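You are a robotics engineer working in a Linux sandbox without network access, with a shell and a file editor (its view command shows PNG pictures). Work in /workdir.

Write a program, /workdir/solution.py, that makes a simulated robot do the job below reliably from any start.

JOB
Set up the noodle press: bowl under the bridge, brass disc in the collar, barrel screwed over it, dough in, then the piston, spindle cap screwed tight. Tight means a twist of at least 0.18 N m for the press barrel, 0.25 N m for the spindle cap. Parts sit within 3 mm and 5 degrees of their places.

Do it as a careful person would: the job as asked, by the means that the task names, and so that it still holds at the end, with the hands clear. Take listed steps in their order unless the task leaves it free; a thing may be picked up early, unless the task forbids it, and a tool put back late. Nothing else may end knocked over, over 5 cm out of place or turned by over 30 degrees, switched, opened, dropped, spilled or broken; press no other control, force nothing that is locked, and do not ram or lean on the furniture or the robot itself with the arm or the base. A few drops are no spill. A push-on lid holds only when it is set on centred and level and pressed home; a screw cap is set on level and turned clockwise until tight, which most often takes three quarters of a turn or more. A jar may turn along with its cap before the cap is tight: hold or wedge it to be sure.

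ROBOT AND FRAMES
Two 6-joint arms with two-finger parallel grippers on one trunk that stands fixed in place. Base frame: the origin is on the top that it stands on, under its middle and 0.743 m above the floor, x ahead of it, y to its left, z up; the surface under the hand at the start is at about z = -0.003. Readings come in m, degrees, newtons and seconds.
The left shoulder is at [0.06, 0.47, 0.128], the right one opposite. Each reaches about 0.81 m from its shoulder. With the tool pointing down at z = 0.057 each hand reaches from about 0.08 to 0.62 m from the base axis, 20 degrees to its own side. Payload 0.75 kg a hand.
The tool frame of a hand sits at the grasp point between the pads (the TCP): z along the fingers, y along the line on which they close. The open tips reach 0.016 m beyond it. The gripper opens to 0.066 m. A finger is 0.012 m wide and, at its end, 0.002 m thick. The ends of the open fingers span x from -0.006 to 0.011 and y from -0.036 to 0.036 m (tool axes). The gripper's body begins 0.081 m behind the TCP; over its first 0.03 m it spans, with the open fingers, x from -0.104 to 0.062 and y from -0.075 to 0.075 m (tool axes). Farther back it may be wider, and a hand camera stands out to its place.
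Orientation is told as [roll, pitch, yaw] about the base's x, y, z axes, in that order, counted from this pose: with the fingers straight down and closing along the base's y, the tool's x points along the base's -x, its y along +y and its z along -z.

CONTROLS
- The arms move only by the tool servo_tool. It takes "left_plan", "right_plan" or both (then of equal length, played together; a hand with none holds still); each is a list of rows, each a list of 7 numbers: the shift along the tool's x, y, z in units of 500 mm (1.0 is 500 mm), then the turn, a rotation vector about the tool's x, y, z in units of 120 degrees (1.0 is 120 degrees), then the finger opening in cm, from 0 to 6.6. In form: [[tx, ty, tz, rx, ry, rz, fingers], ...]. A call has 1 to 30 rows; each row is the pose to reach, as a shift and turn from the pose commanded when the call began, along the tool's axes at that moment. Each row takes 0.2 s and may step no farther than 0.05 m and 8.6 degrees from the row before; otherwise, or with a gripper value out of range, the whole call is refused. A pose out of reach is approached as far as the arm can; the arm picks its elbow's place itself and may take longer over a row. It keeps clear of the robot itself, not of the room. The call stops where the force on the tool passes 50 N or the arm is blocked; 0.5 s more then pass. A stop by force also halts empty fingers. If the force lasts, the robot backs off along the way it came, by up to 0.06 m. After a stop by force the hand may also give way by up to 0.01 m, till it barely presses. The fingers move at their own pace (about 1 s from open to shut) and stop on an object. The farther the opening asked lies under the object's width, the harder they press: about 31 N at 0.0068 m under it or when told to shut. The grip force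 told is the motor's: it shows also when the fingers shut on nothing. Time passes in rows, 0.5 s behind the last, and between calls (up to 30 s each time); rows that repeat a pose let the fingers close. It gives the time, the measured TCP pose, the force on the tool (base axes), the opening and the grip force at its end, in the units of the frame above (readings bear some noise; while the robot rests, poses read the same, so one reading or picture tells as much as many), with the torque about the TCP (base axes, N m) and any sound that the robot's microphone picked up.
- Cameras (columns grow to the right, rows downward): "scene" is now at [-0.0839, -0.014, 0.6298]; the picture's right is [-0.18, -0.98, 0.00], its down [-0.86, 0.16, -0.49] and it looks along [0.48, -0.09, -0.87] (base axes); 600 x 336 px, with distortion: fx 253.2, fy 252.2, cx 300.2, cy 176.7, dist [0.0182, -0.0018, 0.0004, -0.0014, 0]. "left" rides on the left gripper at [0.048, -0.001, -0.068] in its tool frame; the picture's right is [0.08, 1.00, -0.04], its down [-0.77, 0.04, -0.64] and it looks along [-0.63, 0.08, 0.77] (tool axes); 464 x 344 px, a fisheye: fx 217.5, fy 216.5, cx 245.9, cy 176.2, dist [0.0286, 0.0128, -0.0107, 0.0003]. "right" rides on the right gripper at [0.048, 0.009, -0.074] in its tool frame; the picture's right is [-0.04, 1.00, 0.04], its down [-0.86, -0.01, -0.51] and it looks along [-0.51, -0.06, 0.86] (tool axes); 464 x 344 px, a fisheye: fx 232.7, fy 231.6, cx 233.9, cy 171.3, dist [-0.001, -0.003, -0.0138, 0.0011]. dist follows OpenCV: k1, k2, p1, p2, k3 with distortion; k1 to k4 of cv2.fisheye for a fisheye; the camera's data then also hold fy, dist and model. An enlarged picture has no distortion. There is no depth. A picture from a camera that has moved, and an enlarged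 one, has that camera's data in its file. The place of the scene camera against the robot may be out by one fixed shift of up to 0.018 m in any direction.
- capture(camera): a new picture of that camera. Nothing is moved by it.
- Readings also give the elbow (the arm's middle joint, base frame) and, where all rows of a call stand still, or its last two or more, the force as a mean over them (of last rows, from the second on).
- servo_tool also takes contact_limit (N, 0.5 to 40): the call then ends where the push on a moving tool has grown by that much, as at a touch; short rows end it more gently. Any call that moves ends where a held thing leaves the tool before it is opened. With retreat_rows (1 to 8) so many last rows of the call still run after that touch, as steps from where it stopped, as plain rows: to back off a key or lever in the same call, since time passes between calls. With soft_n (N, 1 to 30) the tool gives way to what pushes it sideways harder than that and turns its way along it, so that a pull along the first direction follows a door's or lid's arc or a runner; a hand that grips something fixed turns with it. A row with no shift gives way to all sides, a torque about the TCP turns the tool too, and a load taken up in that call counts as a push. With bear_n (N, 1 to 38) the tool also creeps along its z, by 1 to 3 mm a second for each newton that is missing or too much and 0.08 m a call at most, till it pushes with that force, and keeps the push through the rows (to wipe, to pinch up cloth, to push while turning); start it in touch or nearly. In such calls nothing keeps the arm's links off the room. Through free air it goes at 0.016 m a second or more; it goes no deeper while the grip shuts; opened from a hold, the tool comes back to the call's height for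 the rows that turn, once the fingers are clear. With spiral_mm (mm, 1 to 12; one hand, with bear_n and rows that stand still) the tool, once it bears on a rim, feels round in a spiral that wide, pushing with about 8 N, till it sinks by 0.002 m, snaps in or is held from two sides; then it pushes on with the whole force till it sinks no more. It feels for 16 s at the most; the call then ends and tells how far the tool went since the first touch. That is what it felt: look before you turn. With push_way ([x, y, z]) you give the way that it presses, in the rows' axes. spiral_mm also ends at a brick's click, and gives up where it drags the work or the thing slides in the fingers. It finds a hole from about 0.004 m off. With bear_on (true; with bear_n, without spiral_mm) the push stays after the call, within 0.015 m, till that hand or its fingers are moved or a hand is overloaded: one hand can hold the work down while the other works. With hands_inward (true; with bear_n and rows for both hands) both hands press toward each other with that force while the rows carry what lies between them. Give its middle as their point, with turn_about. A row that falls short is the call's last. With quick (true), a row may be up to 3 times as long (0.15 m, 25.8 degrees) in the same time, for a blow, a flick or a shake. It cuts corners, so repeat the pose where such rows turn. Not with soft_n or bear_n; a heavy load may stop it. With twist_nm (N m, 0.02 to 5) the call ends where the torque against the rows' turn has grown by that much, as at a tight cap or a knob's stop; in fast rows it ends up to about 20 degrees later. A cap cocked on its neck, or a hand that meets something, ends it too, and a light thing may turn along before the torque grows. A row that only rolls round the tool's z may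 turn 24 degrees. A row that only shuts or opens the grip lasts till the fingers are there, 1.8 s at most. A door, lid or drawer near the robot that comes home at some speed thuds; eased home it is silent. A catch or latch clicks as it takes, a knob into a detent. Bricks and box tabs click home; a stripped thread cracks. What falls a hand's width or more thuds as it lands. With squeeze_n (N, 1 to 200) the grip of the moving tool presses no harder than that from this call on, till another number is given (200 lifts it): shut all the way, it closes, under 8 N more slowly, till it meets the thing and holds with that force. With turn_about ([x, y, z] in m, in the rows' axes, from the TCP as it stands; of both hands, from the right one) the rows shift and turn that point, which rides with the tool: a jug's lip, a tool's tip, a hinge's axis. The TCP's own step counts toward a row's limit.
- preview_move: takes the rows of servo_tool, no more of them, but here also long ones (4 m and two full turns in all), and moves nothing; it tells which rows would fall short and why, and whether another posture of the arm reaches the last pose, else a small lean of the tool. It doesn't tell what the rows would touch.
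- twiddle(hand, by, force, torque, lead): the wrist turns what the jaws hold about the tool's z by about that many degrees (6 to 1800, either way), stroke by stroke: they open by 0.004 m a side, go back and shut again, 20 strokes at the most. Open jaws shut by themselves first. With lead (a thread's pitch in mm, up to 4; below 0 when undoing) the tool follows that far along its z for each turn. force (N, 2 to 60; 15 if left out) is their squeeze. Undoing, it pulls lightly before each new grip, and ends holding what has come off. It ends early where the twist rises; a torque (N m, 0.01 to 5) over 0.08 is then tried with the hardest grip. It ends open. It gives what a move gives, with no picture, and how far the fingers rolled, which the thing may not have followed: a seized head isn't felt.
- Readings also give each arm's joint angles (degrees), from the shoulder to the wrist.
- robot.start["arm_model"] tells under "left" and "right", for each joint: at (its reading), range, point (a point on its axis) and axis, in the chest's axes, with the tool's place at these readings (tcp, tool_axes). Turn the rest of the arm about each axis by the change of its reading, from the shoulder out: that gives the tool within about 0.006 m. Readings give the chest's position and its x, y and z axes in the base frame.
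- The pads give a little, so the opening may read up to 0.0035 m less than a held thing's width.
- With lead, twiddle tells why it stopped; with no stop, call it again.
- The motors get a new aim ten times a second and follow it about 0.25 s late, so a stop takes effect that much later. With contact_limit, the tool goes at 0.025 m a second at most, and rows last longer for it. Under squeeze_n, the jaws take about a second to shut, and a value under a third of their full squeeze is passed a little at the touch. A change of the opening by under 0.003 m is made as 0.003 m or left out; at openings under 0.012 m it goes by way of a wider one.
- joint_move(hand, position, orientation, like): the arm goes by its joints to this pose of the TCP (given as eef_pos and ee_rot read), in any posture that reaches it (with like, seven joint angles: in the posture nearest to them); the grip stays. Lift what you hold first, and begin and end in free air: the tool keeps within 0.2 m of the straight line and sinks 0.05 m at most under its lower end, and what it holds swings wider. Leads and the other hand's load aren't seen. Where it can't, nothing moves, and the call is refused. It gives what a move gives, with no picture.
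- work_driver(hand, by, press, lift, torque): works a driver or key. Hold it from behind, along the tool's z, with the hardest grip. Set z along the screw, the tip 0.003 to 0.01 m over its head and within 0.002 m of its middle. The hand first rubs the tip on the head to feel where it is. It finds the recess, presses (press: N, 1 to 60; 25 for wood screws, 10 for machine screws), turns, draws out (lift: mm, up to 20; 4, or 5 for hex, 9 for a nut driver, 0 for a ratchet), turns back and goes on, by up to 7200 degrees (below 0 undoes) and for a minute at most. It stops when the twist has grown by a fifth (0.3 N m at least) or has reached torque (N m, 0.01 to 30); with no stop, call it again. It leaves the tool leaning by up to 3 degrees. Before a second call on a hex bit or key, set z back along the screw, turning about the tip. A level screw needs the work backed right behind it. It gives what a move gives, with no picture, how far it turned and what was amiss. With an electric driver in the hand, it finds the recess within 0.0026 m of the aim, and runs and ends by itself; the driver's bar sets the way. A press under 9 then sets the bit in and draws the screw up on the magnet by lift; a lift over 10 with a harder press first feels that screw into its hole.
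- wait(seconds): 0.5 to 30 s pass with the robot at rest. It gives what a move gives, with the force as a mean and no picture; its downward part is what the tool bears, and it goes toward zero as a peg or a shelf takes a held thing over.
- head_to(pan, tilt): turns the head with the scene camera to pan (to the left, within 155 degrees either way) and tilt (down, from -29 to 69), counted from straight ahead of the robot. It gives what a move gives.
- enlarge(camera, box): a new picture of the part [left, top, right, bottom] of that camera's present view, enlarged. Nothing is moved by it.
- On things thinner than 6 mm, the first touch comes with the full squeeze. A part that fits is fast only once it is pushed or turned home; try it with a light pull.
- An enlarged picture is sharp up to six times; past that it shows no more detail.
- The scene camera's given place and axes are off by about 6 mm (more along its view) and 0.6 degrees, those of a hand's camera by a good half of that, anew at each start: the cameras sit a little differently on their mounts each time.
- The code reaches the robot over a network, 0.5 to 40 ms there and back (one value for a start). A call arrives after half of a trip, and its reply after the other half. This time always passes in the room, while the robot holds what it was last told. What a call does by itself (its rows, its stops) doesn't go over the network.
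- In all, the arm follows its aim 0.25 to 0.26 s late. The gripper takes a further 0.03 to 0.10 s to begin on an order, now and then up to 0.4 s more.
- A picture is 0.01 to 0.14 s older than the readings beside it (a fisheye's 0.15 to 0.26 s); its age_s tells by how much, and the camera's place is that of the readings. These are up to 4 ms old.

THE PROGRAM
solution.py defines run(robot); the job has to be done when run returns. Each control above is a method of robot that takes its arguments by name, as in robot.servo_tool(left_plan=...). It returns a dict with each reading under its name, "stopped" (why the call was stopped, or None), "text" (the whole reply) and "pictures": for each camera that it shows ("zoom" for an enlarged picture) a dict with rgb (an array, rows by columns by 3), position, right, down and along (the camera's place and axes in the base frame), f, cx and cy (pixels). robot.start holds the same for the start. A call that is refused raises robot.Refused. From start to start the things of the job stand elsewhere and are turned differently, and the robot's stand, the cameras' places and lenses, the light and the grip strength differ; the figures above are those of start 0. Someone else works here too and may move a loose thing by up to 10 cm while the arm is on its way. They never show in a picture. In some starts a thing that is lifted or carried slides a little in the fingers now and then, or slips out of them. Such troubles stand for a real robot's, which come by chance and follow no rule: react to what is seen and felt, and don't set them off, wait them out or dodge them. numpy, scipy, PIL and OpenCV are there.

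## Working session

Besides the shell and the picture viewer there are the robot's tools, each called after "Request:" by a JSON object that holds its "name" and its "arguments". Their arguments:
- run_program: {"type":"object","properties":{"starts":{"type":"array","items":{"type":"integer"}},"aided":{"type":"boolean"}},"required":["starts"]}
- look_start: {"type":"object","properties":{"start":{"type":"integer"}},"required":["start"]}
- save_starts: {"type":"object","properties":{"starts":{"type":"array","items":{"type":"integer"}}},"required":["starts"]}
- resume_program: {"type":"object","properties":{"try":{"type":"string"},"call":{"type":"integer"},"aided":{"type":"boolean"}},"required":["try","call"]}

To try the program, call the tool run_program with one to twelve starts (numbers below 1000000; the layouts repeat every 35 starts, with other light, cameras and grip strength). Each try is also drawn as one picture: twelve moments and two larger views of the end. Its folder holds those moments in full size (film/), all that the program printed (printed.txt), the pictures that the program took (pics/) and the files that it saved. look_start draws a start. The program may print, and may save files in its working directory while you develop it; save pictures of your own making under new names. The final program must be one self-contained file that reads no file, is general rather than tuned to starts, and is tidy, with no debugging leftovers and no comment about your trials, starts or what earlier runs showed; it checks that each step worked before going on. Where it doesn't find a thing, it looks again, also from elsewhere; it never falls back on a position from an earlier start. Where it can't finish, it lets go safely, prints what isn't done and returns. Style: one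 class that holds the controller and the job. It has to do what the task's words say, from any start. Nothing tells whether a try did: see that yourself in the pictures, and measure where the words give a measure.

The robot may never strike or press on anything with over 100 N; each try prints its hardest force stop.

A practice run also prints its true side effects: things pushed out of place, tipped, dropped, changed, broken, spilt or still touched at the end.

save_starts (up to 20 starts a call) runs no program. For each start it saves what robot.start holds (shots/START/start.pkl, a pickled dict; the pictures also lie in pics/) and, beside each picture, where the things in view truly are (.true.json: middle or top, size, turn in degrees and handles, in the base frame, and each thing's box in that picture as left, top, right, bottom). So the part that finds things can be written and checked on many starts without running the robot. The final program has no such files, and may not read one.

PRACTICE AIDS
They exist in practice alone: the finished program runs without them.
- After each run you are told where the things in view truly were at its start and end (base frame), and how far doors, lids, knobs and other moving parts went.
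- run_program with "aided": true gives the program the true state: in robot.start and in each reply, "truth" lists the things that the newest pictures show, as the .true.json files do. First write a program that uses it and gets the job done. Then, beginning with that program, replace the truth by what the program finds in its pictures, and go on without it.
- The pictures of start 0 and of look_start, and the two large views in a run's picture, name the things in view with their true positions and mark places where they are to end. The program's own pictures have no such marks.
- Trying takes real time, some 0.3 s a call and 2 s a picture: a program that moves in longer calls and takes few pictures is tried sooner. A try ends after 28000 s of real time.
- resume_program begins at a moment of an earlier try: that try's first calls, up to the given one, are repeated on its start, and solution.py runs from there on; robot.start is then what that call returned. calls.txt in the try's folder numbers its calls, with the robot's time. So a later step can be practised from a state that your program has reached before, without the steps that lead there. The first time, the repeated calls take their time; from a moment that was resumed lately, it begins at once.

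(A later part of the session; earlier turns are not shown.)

View /workdir/view/a.png

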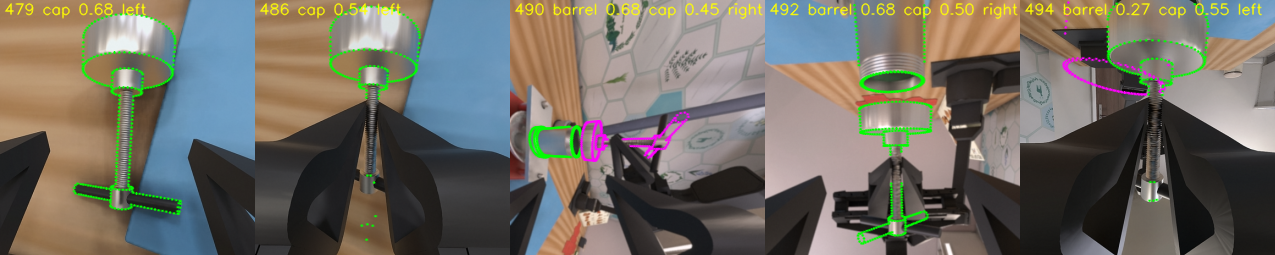

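```bash
cd /workdir && wc -l src/*.py && cat src/a_geom.py src/b_solids.py src/c_parts.py
```

```text
   82 src/a_geom.py
  114 src/b_solids.py
   75 src/c_parts.py
  164 src/d_vision.py
   85 src/e_arm.py
  146 src/f_belief.py
  211 src/g_look.py
  119 src/h_move.py
  233 src/i_job.py
  176 src/j_screw.py
 1405 total
"""Sets up the noodle press: bowl, bridge, brass disc, barrel, dough, piston and spindle cap.

Lengths are in millimetres, angles in degrees and poses are 4 x 4 matrices.
"""
import contextlib
import itertools
from types import SimpleNamespace as Record

import cv2
import numpy as np
from numpy.linalg import inv as inverse, norm
from scipy.spatial import ConvexHull, cKDTree
from scipy.spatial.distance import cdist
from scipy.spatial.transform import Rotation

X, Y, Z = np.eye(3)


# ---------------------------------------------------------------- poses

def unit(v):
    return v / (norm(v, axis=-1, keepdims=True) + 1e-12)


def turn(vector):
    """Rotation matrix of a rotation vector."""
    return cv2.Rodrigues(np.radians(vector, dtype=float))[0]


def turn_vector(matrix):
    return np.degrees(Rotation.from_matrix(matrix[:3, :3]).as_rotvec())


def angle(a, b):
    return float(np.degrees(np.arctan2(norm(np.cross(a, b)), np.dot(a, b))))


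def swing(a, b):
    """The shortest rotation that takes direction a to direction b."""
    return turn(unit(np.cross(a, b)) * angle(a, b))


def pose(rotation=np.eye(3), place=(0, 0, 0)):
    result = np.eye(4)
    result[:3, :3], result[:3, 3] = rotation, place
    return result


def shift(*place):
    return pose(place=np.ravel(place))


def spin(vector):
    return pose(turn(vector))


def scaled(frame, factor):
    return pose(frame[:3, :3], frame[:3, 3] * factor)


def apply(frame, points):
    return np.asarray(points, float) @ frame[:3, :3].T + frame[:3, 3]


def nudged(frame, step):
    """The pose shifted by step[:3] and turned about its origin by step[3:], both in outer axes."""
    return pose(turn(step[3:6]) @ frame[:3, :3], frame[:3, 3] + step[:3])


def offset(frame, reference):
    """The step for nudged() that leads from reference to frame."""
    return np.r_[frame[:3, 3] - reference[:3, 3], turn_vector(frame[:3, :3] @ reference[:3, :3].T)]


def tool_pose(reply, hand):
    rotation = Rotation.from_euler('xyz', reply[hand + '_ee_rot'], degrees=True).as_matrix()
    return pose(rotation * [-1, 1, -1], 1000 * np.array(reply[hand + '_eef_pos']))


def camera_pose(data):
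    rotation = Rotation.from_matrix(np.c_[data['right'], data['down'], data['along']]).as_matrix()
    return pose(rotation, 1000 * np.array(data['position']))
# ---------------------------------------------------------------- solids

def lathe(profile, rings, sides=(), frame=np.eye(4)):
    """Surface of revolution of (radius, height) points.

    rings are the points that show as circles, sides the segments whose silhouettes show.
    """
    return Record(profile=np.array(profile, float), rings=rings, sides=sides, frame=frame, planes=None)


def hull(corners):
    """Convex solid; its sharp edges and its silhouette show."""
    corners = np.array(corners, float)
    faces = ConvexHull(corners)
    normals = faces.equations[:, :3]
    edges = [(*corners[np.intersect1d(faces.simplices[i], faces.simplices[j])], normals[i], normals[j])
             for i, others in enumerate(faces.neighbors) for j in others
             if i < j and normals[i] @ normals[j] < 0.999]
    return Record(corners=corners, planes=np.unique(faces.equations.round(6), axis=0),
                  edges=[edge for edge in edges if norm(edge[0] - edge[1]) > 6])


def grid(*values):
    return np.array(list(itertools.product(*values)), float)


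def rounded_box(half_length, half_width, height, radius):
    arc = np.radians([15, 45, 75])
    return hull([(i * (half_length - radius + radius * c), j * (half_width - radius + radius * c),
                  height / 2 + k * (height / 2 - radius + radius * s))
                 for c, s in zip(np.cos(arc), np.sin(arc)) for i, j, k in itertools.product((-1, 1), repeat=3)])


def circle(radius, height, count):
    """Points on a circle about z, with their tangents."""
    a = np.arange(count) * 2 * np.pi / count
    return (np.c_[radius * np.cos(a), radius * np.sin(a), np.full(count, height)],
            np.c_[-np.sin(a), np.cos(a), np.zeros(count)])


def segment(a, b, spacing):
    """Points between a and b, with their tangents."""
    count = max(2, int(norm(b - a) / spacing))
    return a + np.outer(np.arange(1, count + 1) / (count + 1), b - a), np.tile(unit(b - a), (count, 1))


def outline(shape, eye, spacing):
    """Points and tangents on the edges that a list of solids shows to an eye."""
    curves = []
    for solid in shape:
        if solid.planes is not None:
            curves += [segment(a, b, spacing) for a, b, one, other in solid.edges
                       if one @ other < 0.5 or (one @ (eye - a)) * (other @ (eye - a)) < 0]
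            continue
        local = [circle(r, z, max(10, int(2 * np.pi * r / spacing))) for r, z in solid.profile[list(solid.rings)]]
        ex, ey, ez = apply(inverse(solid.frame), eye)
        for i in solid.sides:
            (r0, z0), (r1, z1) = solid.profile[i:i + 2]
            cosine = (r0 + (r1 - r0) * (ez - z0) / (z1 - z0)) / (np.hypot(ex, ey) + 1e-9)
            if abs(cosine) < 0.95:
                for a in np.arctan2(ey, ex) + np.arccos(cosine) * np.array([-1, 1]):
                    out = np.array([np.cos(a), np.sin(a), 0])
                    local.append(segment(r0 * out + z0 * Z, r1 * out + z1 * Z, spacing))
        curves += [(apply(solid.frame, p), t @ solid.frame[:3, :3].T) for p, t in local]
    points, tangents = (np.vstack(c) for c in zip(*curves))
    shown = ~hidden(shape, points, eye)
    return points[shown], tangents[shown]


def hidden(shape, points, eye, margin=-0.35):
    """Which points the solids hide from the eye; convex solids are grown by the margin."""
    result = np.zeros(len(points), bool)
    for solid in shape:
        if solid.planes is not None:
            slope = (eye - points) @ solid.planes[:, :3].T + 1e-9
            t = (margin - points @ solid.planes[:, :3].T - solid.planes[:, 3]) / slope
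            result |= np.where(slope < 0, t, 0).max(1, initial=0) < np.where(slope > 0, t, 1).min(1, initial=1)
            continue
        start = apply(inverse(solid.frame), points)
        ray = apply(inverse(solid.frame), eye) - start
        length = norm(ray, axis=1, keepdims=True)
        (px, py, pz), (dx, dy, dz) = start.T[..., None], (ray / length).T[..., None]
        (r0, z0), (r1, z1) = solid.profile[:-1].T, solid.profile[1:].T
        z1 = np.where(z1 == z0, z0 + 0.01, z1)
        slope = (r1 - r0) / (z1 - z0)
        radius = r0 + slope * (pz - z0)
        a = dx ** 2 + dy ** 2 - (slope * dz) ** 2 + 1e-12
        b = px * dx + py * dy - radius * slope * dz
        root = b * b - a * (px ** 2 + py ** 2 - radius ** 2)
        for sign in (-1, 1):
            t = (sign * np.sqrt(root.clip(0)) - b) / a
            z = pz + t * dz
            result |= ((root > 0) & (t > 1) & (t < length) & ((z - z0) * (z - z1) < 0)).any(1)
    return result


def passes_near(cloud, points, eye):
    """For which points the line of sight meets the ball round a cloud."""
    middle, radius = (cloud.max(0) + cloud.min(0)) / 2, norm(np.ptp(cloud, axis=0)) / 2
    return norm(np.cross(unit(points - eye), middle - eye), axis=1) < radius


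def skin(shape, spacing=3.5):
    """Points spread over the surface of a list of solids."""
    points = []
    for solid in shape:
        if solid.planes is not None:
            spans = zip(solid.corners.min(0), solid.corners.max(0))
            points.append(grid(*(np.linspace(a, b, int((b - a) / spacing) + 1) for a, b in spans)))
            continue
        for a, b in zip(solid.profile, solid.profile[1:]):
            for r, z in np.linspace(a, b, int(norm(b - a) / spacing) + 1, endpoint=False):
                points.append(apply(solid.frame, circle(r, z, int(2 * np.pi * r / spacing) + 1)[0]))
    return np.vstack(points)


# ---------------------------------------------------------------- the parts, at their nominal size

def puck(radius, height, bevel, frame=np.eye(4)):
    return [lathe([(0, 0), (radius - bevel, 0), (radius, bevel), (radius, height - bevel), (radius - bevel, height),
                   (0, height)], (1, 2, 3, 4), (2,), frame)]


def pinches(height, depth, leans, radius=0, slope=0):
    """Tool poses that put the spot depth behind the fingertips on a part, by their lean from its axis."""
    return {signed: shift(0, radius, height) @ spin(-slope * X) @ spin((180 - signed) * Y) @ shift(-3, 0, depth - 16)
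            for lean in leans for signed in (lean, -lean)}


def part(shape, tint, tilts=(0,), step=15, reversible=False, **facts):
    """A part lies at one of its tilts; it serves as well when turned by a step or, if reversible, upside down."""
    points = skin(shape)
    ends = [np.eye(4)] + reversible * [shift(0, 0, points[:, 2].max()) @ spin(180 * X)]
    return Record(shape=shape, skin=points, tint=tint, tilts=tilts,
                  symmetries=[end @ spin(bearing * Z) for end in ends for bearing in range(0, 360, step)],
                  **{'squeeze': 200, 'twist': 0, **facts})


RED, GREEN, BLUE = ((0.3, 2), (-1, 0.5)), ((-2, -0.2), (-1, -0.05)), ((-1, -0.17), (0, 1))
BRASS, WHITE, STEEL = ((-0.1, 0.5), (-3, -0.33)), ((-0.17, 0.14), (-0.24, 0.2)), ((-0.3, 0.3), (-0.5, 0.3))
POST = [(8.66, 13), (8.66, 67.7), (4.8, 67.7), (4.8, 87.5), (2.9, 90.9), (0, 90.9)]
POSTS = [shift(-71.7, 0, 0), shift(71.7, 0, 0)]
DOUGH = (20.25, 42.5, 3.85)
PITCH = 2

# A part ends seat above the origin of its base. It first meets the press entry above that, and is let go drop above it.
PARTS = {
    'stand': part(
        [rounded_box(91.8, 59.6, 13, 2.5), lathe([(29.5, 13), (29.5, 16.8), (25.3, 16.8), (25.3, 13)], range(4))]
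        + [lathe(POST, (1, 2, 4), (0, 2), post) for post in POSTS], RED, width=9.6),
    'bowl': part(
        [lathe([(0, 0), (21.8, 0), (21.8, 5), (28.5, 8), (40.3, 15), (47.6, 26), (51.5, 36.35), (52.4, 40.2),
                (53, 43.2), (51.35, 43.2), (44.6, 26), (37.3, 16), (19.2, 5.45), (0, 5.45)],
               (1, 6, 7, 8, 9, 12), range(1, 6))], WHITE,
        base='stand', seat=13, entry=4, drop=0, play=2, width=3, grips=pinches(36, 7, (0, 15, 30, 45), 50, 18)),
    'bridge': part(
        [hull(grid((-85, 85), (-27.8, 27.8), (0, 11.55))),
         lathe([(24.7, 11.55), (24.7, 17.5), (23.4, 17.5), (22.55, 16.5), (22.55, 11.55), (18.4, 11.55)],
               range(6), (0,))] + [lathe([(5.66, 11.55)], (0,), (), post) for post in POSTS], STEEL, step=180,
        base='stand', seat=67.7, entry=23.2, drop=0, play=2, width=55.6, grips=pinches(7.5, 5, (0, 15, 30, 45))),
    'disc': part(
        puck(21.75, 14.5, 1), BRASS, (0, 20, 90),
        base='bridge', seat=11.55, entry=6, drop=2, play=1.8, width=43.5, grips=pinches(10.5, 4, (0, 15, 30, 45))),
    'barrel': part(
        [lathe([(26.2, 0), (28.45, 0), (28.45, 11.66), (25.07, 14.55), (25.07, 77), (24.55, 87), (23.5, 87),
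                (22.64, 85), (22.64, 7.1), (26.3, 7.1), (26.2, 0)], (0, 1, 2, 3, 5, 6, 8, 9), (1, 3))],
        STEEL, (0, 93),
        base='bridge', seat=11.55, entry=14.5, drop=4.5, play=2.5, width=50.1, grips=pinches(58, 12, range(0, 91, 15)),
        twist=0.18, turned_at=82),
    'dough': part(
        puck(*DOUGH), WHITE, (0, 90), reversible=True,
        base='barrel', seat=14.5, entry=72.5, drop=52, play=5, width=40.5, grips=pinches(28, 6, range(0, 61, 15)),
        squeeze=3),
    'piston': part(
        puck(21.93, 23.2, 1.4), GREEN, (0, 20, 90), reversible=True,
        base='barrel', seat=57, entry=30, drop=18, play=3, width=43.9, grips=pinches(18, 4, (0, 15, 30, 45))),
    'cap': part(
        [lathe([(0, 10.6), (25.05, 10.6), (26, 0), (28.1, 0), (28.1, 16.7), (9.8, 16.7), (9.8, 27.3), (4.5, 27.3),
                (4.5, 90.9), (7.6, 90.9), (7.6, 104.5), (0, 104.5)], (1, 2, 3, 4, 5, 6, 9, 10), (3, 5, 7, 9)),
         lathe([(0, -40.5), (4.15, -40.5), (4.15, 40.5), (0, 40.5)], (1, 2), (1,), pose(turn(90 * Y), 97.7 * Z))],
        STEEL, (0, 103),
        base='barrel', seat=76.6, entry=10.4, drop=4.7, play=3, width=9, grips=pinches(46, 10, (45, 60, 75, 90)),
        twist=0.25, turned_at=100),
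    'steel disc': part(puck(21.75, 14.5, 1), WHITE),
}
BRACES = [post @ spin(bearing * Z) @ grip for post in POSTS for bearing in range(0, 360, 20)
          for grip in pinches(88, 5, (30, 45, 60, 75)).values()]
TOLD_BY_TINT = ('disc', 'dough', 'piston', 'steel disc')
ORDER = ('bowl', 'bridge', 'disc', 'barrel', 'dough', 'piston', 'cap')
```

```bash
cd /workdir && cat src/d_vision.py src/e_arm.py
```

```text
# ---------------------------------------------------------------- fitting shapes to the edges in a picture

COARSE = 3


def picture(rgb, focal, centre):
    """A picture without distortion; covered() tells which points, in the camera's frame, other things hide."""
    return Record(rgb=rgb, smooth=cv2.GaussianBlur(np.float32(rgb), (0, 0), 0.8), focal=focal, centre=np.array(centre),
                  covered=lambda points: points[:, 2] < 0)


def project(view, points):
    return points[..., :2] / points[..., 2:].clip(1) * view.focal + view.centre


def raw_pixels(lens, points):
    """Near enough where points in a camera's frame lie in its plain, distorted picture."""
    aside = norm(points[:, :2], axis=1, keepdims=True) + 1e-9
    bent = np.arctan2(aside, points[:, 2:]) if lens['model'] == 'fisheye' else aside / points[:, 2:].clip(1)
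    return points[:, :2] / aside * bent * (1 + lens['dist'][0] * bent ** 2) * lens['f'] + [lens['cx'], lens['cy']]


def trace(view, shape, place, spacing=2.5):
    """The edges that a shape should show, and how far a nudge of its place moves each across itself."""
    points, tangents = outline(shape, inverse(place)[:3, 3], spacing)
    points = apply(place, points)
    pixels = project(view, points)
    normals = unit(project(view, points + 0.1 * tangents @ place[:3, :3].T) - pixels) @ [[0, 1], [-1, 0]]
    shown = ((pixels > 3) & (pixels < np.subtract(view.rgb.shape[1::-1], 4))).all(1) & ~view.covered(points)
    points, normals = points[shown], normals[shown]
    pull = np.c_[normals, -(normals * points[:, :2]).sum(1) / points[:, 2]] * view.focal / points[:, 2:]
    return Record(points=points, pixels=pixels[shown], normals=normals, share=shown.mean(),
                  slopes=np.c_[pull, np.radians(np.cross(points - place[:3, 3], pull))])


def edges_across(view, edges, reach):
    """Distances and strengths of the four clearest edges in the picture beside each expected one."""
    steps = np.arange(-reach - 2, reach + 3)
    across = edges.pixels[:, None] + steps[:, None] * edges.normals[:, None]
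    along = (edges.normals @ [[0, 1], [-1, 0]])[:, None]
    colours = np.mean([cv2.remap(view.smooth, np.float32(across + k * along), None, cv2.INTER_LINEAR,
                                 borderMode=cv2.BORDER_REPLICATE) for k in (-3, -1.5, 0, 1.5, 3)], 0)
    contrast = norm(colours[:, 2:] - colours[:, :-2], axis=2) / 2
    a, b, c = contrast[:, :-2], contrast[:, 1:-1], contrast[:, 2:]
    strengths = np.where((b > a) & (b >= c), b * b / (b * b + 16), 0)
    distances = steps[2:-2] + ((a - c) / (2 * (a - 2 * b + c).clip(max=-1e-6))).clip(-0.5, 0.5)
    best = np.argsort(-strengths, 1)[:, :4]
    return np.take_along_axis(distances, best, 1), np.take_along_axis(strengths, best, 1)


def coarse(image):
    return cv2.resize(np.float32(image), None, fx=1 / COARSE, fy=1 / COARSE, interpolation=cv2.INTER_AREA)


def direction_maps(view):
    """For each of twelve directions, a coarse map of how clearly a sharp edge faces that way."""
    detail = view.smooth - cv2.GaussianBlur(view.smooth, (0, 0), 2.5)
    dx, dy = cv2.Sobel(detail, -1, 1, 0) / 8, cv2.Sobel(detail, -1, 0, 1) / 8
    xx, yy, xy = (dx * dx).sum(2), (dy * dy).sum(2), (dx * dy).sum(2)
    strength, direction = (xx + yy) / (xx + yy + 12), np.arctan2(2 * xy, xx - yy)
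    maps = [strength * np.cos(direction - i * np.pi / 6).clip(0) ** 2 for i in range(12)]
    return np.array([cv2.GaussianBlur(coarse(cv2.dilate(one, np.ones((3, 3)))), (0, 0), 0.8) for one in maps])


def slide(view, maps, shape, places, reach):
    """The places, each shifted across the picture to where its edges match best; the best come first."""
    pixel = COARSE * places[0][2, 3] / view.focal
    span = min(int(reach / abs(pixel)) + 1, 60)
    maps, found = np.pad(maps, ((0, 0), (span, span + 1), (span, span + 1))), []
    for place in places:
        edges = trace(view, shape, place, 5)
        ways = np.round(np.arctan2(edges.normals[:, 1], edges.normals[:, 0]) * 12 / np.pi).astype(int) % 12
        votes = np.zeros((2 * span + 1, 2 * span + 1), np.float32)
        for (x, y), way in zip(((edges.pixels + 0.5) // COARSE).astype(int), ways):
            votes += maps[way, y:y + 2 * span + 1, x:x + 2 * span + 1]
        y, x = np.subtract(np.unravel_index(votes.argmax(), votes.shape), span) * pixel
        found.append((votes.max() / (len(edges.pixels) + 10), shift(x, y, 0) @ place))
    return [place for _, place in sorted(found, key=lambda item: -item[0])]


def refine(view, shape, place, guess, stiffness, random):
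    """Draws a place onto the nearest edges, tied to the guess by a stiffness; the score is the share that match."""
    for reach, tries in ((14, 30), (6, 10), (3, 1)):
        edges = trace(view, shape, place)
        slopes = edges.slopes
        if len(slopes) < 25 or edges.share < 0.12:
            return Record(place=place, score=0, share=0, information=np.zeros((6, 6)))
        distances, strengths = edges_across(view, edges, reach)
        scatter = inverse(slopes.T @ slopes / len(slopes) * (5 / reach) ** 2 + stiffness)
        steps = random.normal(size=(tries, 6)) @ np.linalg.cholesky(scatter).T
        steps[0], tie = 0, stiffness @ offset(place, guess)
        for blur in np.geomspace(reach / 3.5, max(0.8, reach / 10), 10):
            match = strengths * np.exp(-0.5 * ((distances - (steps @ slopes.T)[..., None]) / blur) ** 2)
            weights = match / (match.sum(2, keepdims=True) + 0.15) * 0.15 / blur ** 2
            normal = slopes.T * weights.sum(2)[:, None] @ slopes
            steps = np.linalg.solve(normal + stiffness, ((weights * distances).sum(2) @ slopes - tie)[..., None])[..., 0]
        scores = match.max(2).mean(1)
        best = scores.argmax()
        place = nudged(place, steps[best])
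    variance = 0.3 ** 2 + (0.15 * view.focal / edges.points[:, 2].mean()) ** 2
    information = slopes.T * match[best].max(1) @ slopes * 12 * edges.share / len(slopes) / variance
    depth = np.r_[0.004 * place[:3, 3], 0, 0, 0]
    information = information @ inverse(np.eye(6) + (0.15 ** 2 * np.eye(6) + np.outer(depth, depth)) @ information)
    return Record(place=place, score=scores[best], share=edges.share, information=information)


def locate(view, shape, guess, spread, random):
    """The best fit of a shape near a guess, in the camera's frame, that has the covariance spread."""
    wide = spread + 0.5 * np.eye(6)
    places = [guess] + [nudged(guess, step) for step in random.multivariate_normal(np.zeros(6), wide, 24)]
    across = np.c_[np.eye(2), -guess[:2, 3] / guess[2, 3]]
    starts = slide(view, direction_maps(view), shape, places, 3 * np.sqrt(np.trace(across @ wide[:3, :3] @ across.T)))[:3]
    fits = [refine(view, shape, start, guess, inverse(4 * wide), random) for start in [guess] + starts]
    for fit in fits:
        fit.surprise = offset(fit.place, guess)
        fit.oddness = fit.surprise @ fit.information @ inverse(np.eye(6) + spread @ fit.information) @ fit.surprise
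    shown = max(fit.share for fit in fits) + 1e-9
    return max(fits, key=lambda fit: fit.score * (0.6 + 0.4 * fit.share / shown) - 0.002 * fit.oddness)


def tinted(view, tint):
    """Which pixels have their logarithms of red over green and of blue over green within the two ranges."""
    ratios = np.log((view.smooth[..., ::2] + 10) / (view.smooth[..., 1:2] + 10))
    return ((ratios > np.min(tint, 1)) & (ratios < np.max(tint, 1))).all(2) & view.rgb.any(2)


def purity(view, tint, points):
    """The share of the points in sight that have a tint."""
    pixels = project(view, points[~view.covered(points)]).astype(int)
    x, y = pixels[((pixels >= 0) & (pixels < view.rgb.shape[1::-1])).all(1)].T
    return tinted(view, tint)[y, x].sum() / (len(x) + 1)


def blot(view, points):
    """The pixels that the skin of a part covers."""
    mask = np.zeros(view.rgb.shape[:2], np.uint8)
    x, y = project(view, points).clip(0, np.subtract(mask.shape[::-1], 1)).astype(int).T
    mask[y, x] = 1
    return cv2.morphologyEx(mask, cv2.MORPH_CLOSE, np.ones((5, 5))) > 0


def search(view, facts, free, least, random):
    """The likely places of a part, best first, among the free pixels of a plan view of the work top."""
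    right = tinted(view, facts.tint) & free
    maps = direction_maps(view) * coarse(cv2.dilate(np.uint8(right), np.ones((11, 11))))
    rests = [spin(bearing * Z) @ spin(tilt * X) for tilt in facts.tilts
             for bearing in (range(0, 360, 15) if tilt or len(facts.shape) > 1 else [0])]
    rests = [shift(-np.r_[points.mean(0)[:2], points[:, 2].min()]) @ rest
             for rest in rests for points in [apply(rest, facts.skin)]]
    cell = int(view.focal / 7 / COARSE)
    lively = np.mean([cv2.dilate(one, np.ones((cell + 10, cell + 10))) for one in maps], 0)
    spots = (np.argwhere(lively[cell // 2::cell, cell // 2::cell] > 0.55)[:, ::-1] + 0.5) * cell * COARSE
    places = [shift(*(spot - view.centre), view.focal) @ spin(180 * X) @ rest for spot in spots for rest in rests]
    rated = []
    for place in places and slide(view, maps, facts.shape, places, 0.6 * cell * COARSE)[:24]:
        ray = 20 * unit(np.r_[place[:3, 3], 0, 0, 0])
        fit = refine(view, facts.shape, place, place, inverse(8 ** 2 * np.eye(6) + np.outer(ray, ray)), random)
        points = apply(fit.place, facts.skin)
        rating = fit.score * fit.share * right[blot(view, points)].mean() ** 0.5
        if rating > least:
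            rated.append((rating - 0.003 * np.ptp(points[:, 2]), fit.place))
    return [place for _, place in sorted(rated, key=lambda item: -item[0])]


# ---------------------------------------------------------------- the arms

SIDES = {'left': -1, 'right': 1}
SHOULDERS = {hand: shift(60, -470 * side, 128.05) for hand, side in SIDES.items()}
OTHER = {'left': 'right', 'right': 'left'}
UPPER_ARM, FOREARM, HAND, BEND = 305.94, 300.0, 199.7, 11.31
LOWEST = np.array([-168, -98, 35, -168, 12, -168])
HIGHEST = np.array([168, 67, 172, 168, 122, 168])
SLACK = (0.08, 0.08, 0.08, 0.3, 0.25, 0.3)
FRICTION = np.array([0.13, 0.7, 0.35, 0.16, 0.2, 0.1])
RUN_UP = np.array([0.45, 0.8, 0.9, 0.7, 0.7, 0.7])
PARKED = np.array([5.0, -15, 100, 0, 95, 0])
LOOKOUT = np.array([0.0, -10, 85, 0, 90, 0])
TRUNK = np.vstack([[(0, 0, 10, 60)], [(-z / 12, 0, z, 42) for z in range(60, 700, 40)],
                   grid([60], (-470, 470), [128], [62]), grid((0, 60, 120), (-530, -470, -410, 410, 470, 530), [40], [55])])
GRIPPER_BODY = np.vstack([grid((-20, 2, 24), range(-63, 64, 18), [-94], [15]), grid([0], [0], (-125, -160, -200), [38]),
                          [(48, 0, -98, 14), (55, -8, -79, 23), (55, 10, -79, 23),
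                           (-80, 0, -124, 30), (-48, 0, -132, 26)]])


def chain(side, joints):
    """Tool pose, wrist and elbow, as seen from the shoulder, for the six joint angles."""
    waist = turn(side * joints[0] * Z)
    forearm = waist @ turn((joints[1] + joints[2]) * Y)
    tool = forearm @ turn(side * joints[3] * Z) @ turn(joints[4] * Y) @ turn(side * joints[5] * Z)
    elbow = UPPER_ARM * waist @ turn((joints[1] + BEND) * Y)[:, 2]
    wrist = elbow + FOREARM * forearm[:, 2]
    return pose(tool, wrist + HAND * tool[:, 2]), wrist, elbow


def solve(side, tool):
    """Joint angles for a tool pose as seen from the shoulder; leeway() tells whether the arm can take them."""
    x, y, z = tool[:3, 3] - HAND * tool[:3, 2]
    cosine = np.clip((x * x + y * y + z * z - UPPER_ARM ** 2 - FOREARM ** 2) / (2 * UPPER_ARM * FOREARM), -1, 1)
    elbow = np.arccos(cosine)
    lift = np.arctan2(np.hypot(x, y), z) - np.arctan2(FOREARM * np.sin(elbow), UPPER_ARM + FOREARM * cosine)
    waist, lift, elbow = np.degrees([np.arctan2(y, x), lift, elbow])
    rest = (turn(waist * Z) @ turn((lift + elbow) * Y)).T @ tool[:3, :3]
    swivel, pitch, roll = np.degrees([np.arctan2(rest[1, 2], rest[0, 2]), np.arccos(np.clip(rest[2, 2], -1, 1)),
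                                      np.arctan2(rest[2, 1], -rest[2, 0])])
    return np.array([side * waist, lift - BEND, elbow + BEND, side * swivel, pitch, side * roll])


def leeway(joints):
    """How far the joints are from their limits; below zero beyond them."""
    return min((joints - LOWEST).min(), (HIGHEST - joints).min())


def finger_balls():
    """One finger as balls (x, y, z, radius), with its pad at y = 0."""
    balls = []
    for back in (1, 4, 7.5, 12, 18, 25, 34, 45, 58, 72, 88):
        taper = min(back, 72)
        radius = 0.9 + 0.125 * taper
        low, high = radius - 2.5 - 0.35 * taper, 8.5 + 0.37 * taper - radius
        balls += [(x, radius, 16 - back, radius) for x in np.linspace(low, high, 4)]
    return np.array(balls)


FINGER = finger_balls()


def arm_balls(side, base, joints, opening):
    tool, wrist, elbow = chain(side, joints)
    finger = FINGER + [0, opening / 2, 0, 0]
    hand = np.vstack([finger, finger * [1, -1, 1, 1], GRIPPER_BODY])
    balls = np.vstack([np.c_[apply(tool, hand[:, :3]), hand[:, 3]], np.linspace([*wrist, 32], [*elbow, 42], 8),
                       np.linspace([*elbow, 45], [0, 0, 0, 55], 7)[:3]])
    return np.c_[apply(base, balls[:, :3]), balls[:, 3]]


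def fingertips(opening):
    """The ends of the two fingers as they look, in the tool's frame."""
    tip = np.vstack([grid((-1.73, 8.11), (0.1, 1.88), [16]), grid((-9.27, 20.12), (0.1, 13.79), [-30])]) + opening / 2 * Y
    return [hull(tip), hull(tip * [1, -1, 1])]


def behind_balls(balls, points, eye, margin):
    """Which points the balls, grown by the margin, hide from the eye."""
    centres, lengths = balls[:, :3] - eye, norm(points - eye, axis=1, keepdims=True)
    along = (points - eye) / lengths @ centres.T
    room = (centres ** 2).sum(1) - (balls[:, 3] + margin) ** 2
    return ((along > np.sqrt(np.abs(room))) & (along < lengths) & (room > 0)).any(1)
```

```bash
cd /workdir && cat src/f_belief.py src/g_look.py
```

```text
# ---------------------------------------------------------------- the controller and the job

APPROACH = 55
BOARD = 9.7
WORKTOP = (660, 570)
MATCH = 0.45
SETBACKS = 14


class NoodlePress:
    """A step that does not work out raises RuntimeError; run() then makes room, looks round and takes it up again."""

    def __init__(self, robot):
        self.robot = robot
        self.random = np.random.default_rng(0)
        self.state, self.covariance, self.nodes = np.zeros(0), np.zeros((0, 0)), {}
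        self.board = Record(rays=None, sides=np.zeros((1, 3)))
        self.todo = list(ORDER)
        self.missed, self.tried = [], []
        self.add('size', [2.5])
        self.add('height', [7])
        self.arms = {}
        for hand, side in SIDES.items():
            tool = tool_pose(robot.start, hand)
            joints = solve(side, inverse(SHOULDERS[hand]) @ tool)
            self.arms[hand] = Record(side=side, reading=joints, command=joints, opening=66, width=66, twist=0,
                                     load=None, taken_at=None, calibrated=False)
            self.add(hand, [1.3, 0.7, 0.7, 3, 2, 3, *SLACK])
            self.add(hand + ' base', [5, 5, 1.5, 0.5, 0.5, 0.1], SHOULDERS[hand])
            self.add(hand + ' camera', [2.5, 2.5, 3, 0.4, 0.4, 0.4],
                     inverse(tool) @ camera_pose(robot.start['pictures'][hand]), hand)
        robot.head_to(pan=0, tilt=62)
        self.add('scene camera', [7, 7, 9, 0.5, 0.5, 0.5], camera_pose(robot.capture(camera='scene')['pictures']['scene']))

    @staticmethod
    def expect(condition, otherwise):
        if not condition:
            raise RuntimeError(otherwise)

    # ------------------------------------------------------------ belief: a Kalman filter over a tree of frames

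    def add(self, name, doubts, local=np.eye(4), parent=None):
        """Starts the belief about something afresh, with these standard deviations."""
        if name not in self.nodes:
            self.nodes[name] = Record(slot=slice(len(self.state), len(self.state) + len(doubts)))
            self.state, self.covariance = np.pad(self.state, (0, len(doubts))), np.pad(self.covariance, (0, len(doubts)))
        node = self.nodes[name]
        node.local, node.parent, node.known = local, parent, True
        self.state[node.slot] = self.covariance[node.slot] = self.covariance[:, node.slot] = 0
        self.covariance[node.slot, node.slot] = np.diag(np.square(doubts))

    def size(self):
        return 1 + self.state[0] / 100

    def top(self):
        """Height of the board."""
        return BOARD + self.state[1]

    def joints(self, hand):
        """The true joint angles: their readings, plus fixed offsets, plus a slack that changes with the posture."""
        return self.arms[hand].reading + self.state[self.nodes[hand].slot].reshape(2, 6).sum(0)

    def frame(self, name, within=None):
        if within:
            return inverse(self.frame(within)) @ self.frame(name)
        if name in SIDES:
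            return self.frame(name + ' base') @ chain(SIDES[name], self.joints(name))[0]
        node = self.nodes[name]
        local = nudged(node.local, self.state[node.slot])
        return self.frame(node.parent) @ local if node.parent else local

    def posture(self, hand, tool):
        return solve(SIDES[hand], inverse(self.frame(hand + ' base')) @ tool)

    def balls(self, hand, joints, opening):
        return arm_balls(SIDES[hand], self.frame(hand + ' base'), joints, opening)

    def slopes(self, quantity):
        """Derivative by the state of the pose that quantity() gives."""
        state, middle = self.state, quantity()
        result = np.zeros((6, len(state)))
        for i, step in enumerate(np.eye(len(state)) * 0.01):
            self.state = state + step
            moved = quantity()
            if not np.array_equal(moved, middle):
                result[:, i] = offset(moved, middle) / 0.01
        self.state = state
        return result

    def fuse(self, slopes, surprise, information):
        """Takes in a measured pose that lies by surprise off the believed one."""
        across = self.covariance @ slopes.T
        gain = across @ information @ inverse(np.eye(6) + slopes @ across @ information)
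        self.state = self.state + gain @ surprise
        self.covariance -= gain @ across.T
        self.covariance = (self.covariance + self.covariance.T) / 2

    def attach(self, name, parent, symmetry=np.eye(4)):
        """From now on the part moves with the parent; its axes are counted anew by one of its symmetries."""
        node, symmetry = self.nodes[name], scaled(symmetry, self.size())
        change = np.eye(len(self.state))
        change[node.slot] = self.slopes(lambda: self.frame(name, parent) @ symmetry)
        self.covariance = change @ self.covariance @ change.T
        node.local, node.parent, self.state[node.slot] = self.frame(name, parent) @ symmetry, parent, 0

    def loosen(self, name, shifts, turns):
        """Allows that a part has moved about this much along and about its parent's axes."""
        node = self.nodes[name]
        steps = np.diag(np.r_[np.ones(3) * shifts, np.ones(3) * turns])
        if node.parent in SIDES:
            steps[3:, :3] = np.cross(np.radians(steps[3:, 3:]), self.frame(name, node.parent)[:3, 3] - 10 * Z)
        self.covariance[node.slot, node.slot] += steps.T @ steps

    def read(self, reply):
        for hand, arm in self.arms.items():
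            reading = solve(arm.side, inverse(SHOULDERS[hand]) @ tool_pose(reply, hand))
            told = np.delete(reply[hand + '_joint angles'], 2)
            reading = reading if np.abs(reading - told).max() < 1 else told
            kept = np.exp(-0.005 - np.abs(reading - arm.reading).max() / 30)
            slack = slice(self.nodes[hand].slot.start + 6, self.nodes[hand].slot.stop)
            self.state[slack] *= kept
            self.covariance[slack] *= kept
            self.covariance[:, slack] *= kept
            self.covariance[slack, slack] += (1 - kept ** 2) * np.diag(np.square(SLACK))
            arm.reading, arm.width = reading, 1000 * reply[hand + '_width']
            arm.twist = -tool_pose(reply, hand)[:3, 2] @ reply[hand + '_ft_torque']

    def parts(self, but=()):
        """The parts whose places are known."""
        return [name for name in PARTS if name in self.nodes and self.nodes[name].known and name not in but]

    def points(self, name, within=None):
        return apply(self.frame(name, within), PARTS[name].skin * self.size())

    def shape(self, name):
        hand = self.nodes[name].parent
        if name == 'dough' and hand in SIDES:
            squash, across = np.clip(1 - (self.arms[hand].width + 0.5) / self.span(name, 0), 0, 0.5), self.frame(hand, name)[:, 1]
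            return puck(*DOUGH, np.eye(4) - squash * np.outer(across, across))
        return PARTS[name].shape

    def floor(self, points, margin=0):
        """Height of the board or the table under the points."""
        return self.top() - BOARD * (points[:, :2] @ self.board.sides[:, :2].T + self.board.sides[:, 2] > margin).any(1)

    # ------------------------------------------------------------ looking

    def snap(self, camera, points):
        """An enlarged picture round the points; None if they are out of view."""
        lens = self.robot.start['pictures'][camera]
        points = apply(inverse(self.frame(camera + ' camera')), points)
        pixels = raw_pixels(lens, points)
        per_mm = lens['f'] / norm(points.mean(0))
        middle, half = (pixels.max(0) + pixels.min(0)) / 2, np.ptp(pixels, axis=0) / 2 + 8 * per_mm
        half = np.maximum(half, max(50 * per_mm, 30))
        low, high = (np.clip(middle + k * half, 0, lens['rgb'].shape[1::-1]).astype(int) for k in (-1, 1))
        if (high - low).min() < 20:
            return None
        try:
            data = self.robot.enlarge(camera=camera, box=np.r_[low, high].tolist())['pictures']['zoom']
        except self.robot.Refused:
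            return None
        return picture(data['rgb'], data['f'], (data['cx'], data['cy']))

    def cover(self, eye, name, postures=None):
        """A function that tells which points the arms and the other parts hide from the eye."""
        postures = {hand: self.joints(hand) for hand in SIDES} | (postures or {})
        balls = np.vstack([self.balls(hand, postures[hand], arm.width) for hand, arm in self.arms.items()])
        others = [(other, inverse(self.frame(other)) / self.size()) for other in self.parts(but=[name])]

        def covered(points):
            result = behind_balls(balls, points, eye, 2)
            for other, inward in others:
                ends, start = apply(inward, points), apply(inward, eye)
                near = ~result & passes_near(PARTS[other].skin, ends, start)
                if near.any():
                    result[near] = hidden(self.shape(other), ends[near], start)
            return result
        return covered

    def sighting(self, camera, name):
        """The pose in a camera's frame at which a part of nominal size would look like the real one."""
        return scaled(self.frame(name, camera + ' camera'), 1 / self.size())

    def measure(self, camera, view, name, astray):
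        """Fits a part to a picture and takes that in if it matches.

        If it matches poorly where it is believed to be, it is tried about that many mm and degrees astray.
        """
        eye, size, guess = self.frame(camera + ' camera'), self.size(), self.sighting(camera, name)
        covered = self.cover(eye[:3, 3], name)
        view.covered = lambda points: covered(apply(eye, points * size))
        slopes = self.slopes(lambda: self.sighting(camera, name))
        spread = slopes @ self.covariance @ slopes.T
        fit = near = locate(view, self.shape(name), guess, spread, self.random)
        if astray and near.score < MATCH + 0.12:
            far = locate(view, self.shape(name), guess, spread + astray ** 2 * np.eye(6), self.random)
            fit = far if far.score > near.score + 0.12 and far.share > 0.7 * near.share else near
        moved = fit is not near or fit.oddness > 25
        fit.good = fit.score >= MATCH + 0.08 * moved and (
            name not in TOLD_BY_TINT or purity(view, PARTS[name].tint, apply(fit.place, PARTS[name].skin)) > 0.45)
        if fit.good and moved:
            distance, rotation = norm(fit.surprise.reshape(2, 3), axis=1)
            self.loosen(name, 1, 2 if name == 'bridge' else rotation)
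            self.loosen('stand' if self.nodes[name].parent in PARTS else name, distance, rotation if name == 'bridge' else 0)
        if fit.good:
            self.fuse(slopes, fit.surprise, fit.information)
        return fit

    def look(self, camera, *names, margin=0, astray=4):
        """Measures parts in one picture; tells whether it showed them all."""
        points = np.vstack([self.points(name)[::7] for name in names])
        view = self.snap(camera, points + margin * unit(points - points.mean(0)))
        return bool(view) and all([self.measure(camera, view, name, astray).good for name in names])

    def check_bracket(self, hand):
        """Measures by the fingertips how a hand's camera sits; tells whether it could."""
        shape, guess = fingertips(self.arms[hand].width), self.frame(hand, hand + ' camera')
        view = self.snap(hand, apply(self.frame(hand), np.vstack([solid.corners for solid in shape])))
        if not view:
            return False
        view.covered = lambda points: apply(inverse(guess), points)[:, 2] < -16
        slopes = self.slopes(lambda: self.frame(hand, hand + ' camera'))
        fit = locate(view, shape, guess, slopes @ self.covariance @ slopes.T, self.random)
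        self.fuse(slopes, fit.surprise, fit.information * (fit.score > MATCH))
        return fit.score > MATCH

    def vantages(self, hand, centre):
        """Postures in which a hand's camera has a point in view, ahead of the fingertips."""
        found = []
        for bearing, dip, roll, distance in grid(range(0, 360, 20), (25, 45, 70), (0, 90, 180, 270), (110, 180, 280)):
            tool = shift(centre) @ spin(bearing * Z) @ spin((90 + dip) * Y) @ spin(roll * Z) @ shift(-25, 0, -distance)
            joints = self.posture(hand, tool)
            if leeway(joints) > 8:
                found.append(Record(joints=joints, dip=dip, distance=distance, eye=apply(tool, (50, 0, -72))))
        return found

    def calibrate(self, hand):
        """Looks at the stand from postures that differ widely, which shows how arm and camera are off."""
        room, taken, seen, checked = self.room(hand), [], 0, False
        choices = [choice.joints for choice in self.vantages(hand, self.points('stand').mean(0))
                   if choice.dip > 30 and self.clearance(hand, room, choice.joints) > 40]
        while seen < 3:
            self.expect(choices and len(taken) < seen + 3, 'the stand is not seen')
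            here = self.joints(hand)
            taken.append(max(choices, key=lambda joints: -0.4 * np.abs(joints - here).max() + min(
                [np.abs(joints - other).clip(max=80).sum() for other in taken], default=0)))
            self.travel(hand, taken[-1])
            checked = checked or self.check_bracket(hand)
            seen += self.look(hand, 'stand', margin=25 if seen else 55)
        self.arms[hand].calibrated = True

    def watch(self, hand, centre, *names, dip=25):
        """Takes a free hand to where its camera shows the parts well, looking down by about dip, and measures them."""
        def effort(choice):
            return choice.distance / 200 + abs(choice.dip - dip) / 60 + np.abs(choice.joints - here).max() / 150
        room, here, choices = self.room(hand), self.joints(hand), []
        for choice in sorted(self.vantages(hand, centre), key=effort):
            if len(choices) < 24 and self.clearance(hand, room, choice.joints) > 35:
                choice.blocked = sum(self.cover(choice.eye, name, {hand: choice.joints})(self.points(name)[::11]).mean()
                                     for name in names)
                choices.append(choice)
        choices.sort(key=lambda choice: effort(choice) + 3 * choice.blocked)
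        self.arms[hand].opening = 66
        for _ in range(3):
            if choices:
                self.travel(hand, choices[0].joints)
                if self.look(hand, *names, margin=5):
                    return True
                choices = [choice for choice in choices if angle(choice.eye - centre, choices[0].eye - centre) > 20]
        return False

    # ------------------------------------------------------------ finding

    def plan_view(self, camera):
        """The work top as seen straight down from a camera's place, at a pixel to the millimetre."""
        eye, top, (far, left) = self.frame(camera + ' camera'), self.top(), WORKTOP
        rgb = np.zeros((far, 2 * left, 3), np.uint8)
        flat = inverse(eye)[:3] @ [[0, -1, far], [-1, 0, left], [0, 0, top], [0, 0, 1]]
        for x, y in grid((0, far / 2), (-left, -left / 3, left / 3)):
            tile = self.snap(camera, grid((x, x + far / 2), (y, y + left * 2 / 3), [top]))
            if tile:
                warp = np.vstack([tile.focal * flat[:2] + np.outer(tile.centre, flat[2]), flat[2]])
                cv2.warpPerspective(tile.rgb, warp, rgb.shape[1::-1], rgb, cv2.INTER_LINEAR | cv2.WARP_INVERSE_MAP,
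                                    cv2.BORDER_TRANSPARENT)
        view = picture(rgb, eye[2, 3] - top, (left - eye[1, 3], far - eye[0, 3]))
        view.frame = pose(-np.c_[Y, X, Z], eye[:3, 3])
        return view

    def find_board(self, view):
        """Notes in which directions the scene camera sees the corners of the blue board."""
        _, labels, stats, _ = cv2.connectedComponentsWithStats(
            cv2.morphologyEx(np.uint8(tinted(view, BLUE)), cv2.MORPH_OPEN, np.ones((9, 9))))
        pixels = np.argwhere((stats[:, cv2.CC_STAT_AREA] > 20000)[labels] & (labels > 0))
        self.expect(len(pixels), 'the board is not seen')
        corners = cv2.boxPoints(cv2.minAreaRect(np.float32(pixels[:, ::-1]))) - view.centre
        self.board.rays = apply(inverse(self.frame('scene camera')) @ view.frame, np.c_[corners, [view.focal] * 4])

    def ground(self, name):
        """Takes in that a loose part rests on the board or on the table, unless it is unclear on which."""
        eye, points = self.frame('scene camera'), self.points(name)
        rays = self.board.rays @ eye[:3, :3].T
        self.board.sides = ConvexHull(eye[:2, 3] + rays[:, :2] / rays[:, 2:] * (self.top() - eye[2, 3])).equations
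        gaps, other = (points[:, 2] - self.floor(points, margin) for margin in (12, -12))
        foot = PARTS[name].skin[gaps < gaps.min() + 2].mean(0)
        slopes = self.slopes(lambda: shift(apply(self.frame(name), foot * self.size()) - self.top() * Z))
        gap = gaps[gaps < gaps.min() + 1].mean()
        if other.min() - gap < 2 and gap ** 2 < 9 * ((slopes @ self.covariance @ slopes.T)[2, 2] + 4):
            self.fuse(slopes, np.r_[-gap * Z, 0, 0, 0], np.diag([0, 0, 0.4, 0, 0, 0]))

    def seek(self, camera, names):
        """Searches all of the work top that a camera sees for the parts, the large ones first."""
        view = self.plan_view(camera)
        relative = inverse(self.frame(camera + ' camera')) @ view.frame
        if self.board.rays is None:
            self.find_board(view)
        for name in sorted(names, key=lambda name: -len(PARTS[name].skin)):
            free = np.ones(view.rgb.shape[:2], bool)
            for other in self.parts():
                points = apply(inverse(relative), self.points(other, camera + ' camera'))
                free &= ~(blot(view, points) & tinted(view, PARTS[other].tint))
            places = [self.frame(camera + ' camera') @ relative @ scaled(place, self.size())
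                      for place in search(view, PARTS[name], free, 0.12 if name == 'stand' else 0.35, self.random)]
            for place in [place for place in places if cdist([place[:3, 3]], TRUNK[:, :3]).min() > 90][:3]:
                self.add(name, [20, 20, 20, 5, 5, 5], place)
                ray = np.r_[unit(self.sighting(camera, name)[:3, 3]), 0, 0, 0]
                self.fuse(self.slopes(lambda: self.sighting(camera, name)), np.zeros(6), (np.eye(6) - np.outer(ray, ray)) / 16)
                self.nodes[name].known = self.look(camera, name, margin=10, astray=0)
                if self.nodes[name].known:
                    self.ground(name)
                    break

    def survey(self):
        """Makes sure of the loose parts. What is not where it was is sought, if need be with the hands' cameras too."""
        def missing():
            return [name for name in PARTS if name not in self.parts()]
        for name in self.parts():
            if not self.nodes[name].parent:
                self.loosen(name, 0.5, 0.5)
                self.nodes[name].known = self.look('scene', name, margin=10, astray=0)
                if self.nodes[name].known:
                    self.ground(name)
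        wanted = self.todo[0]
        if wanted in missing() and wanted in self.nodes and 'stand' not in missing():
            if norm((self.frame(wanted) - self.seat(wanted))[:2, 3]) < 60:
                self.recheck(wanted)
        if missing():
            self.seek('scene', [name for name in missing() if self.missed.count(name) % 3 < 2])
        for waist, hand in itertools.product((55, 25), SIDES):
            if {'stand', wanted} & set(missing()):
                self.travel(hand, LOOKOUT + [waist, 0, 0, 0, 0, 0])
                self.seek(hand, missing())
                self.park(hand)
        for name in ('stand', wanted):
            self.expect(name not in missing(), f'the {name} is not found')
```

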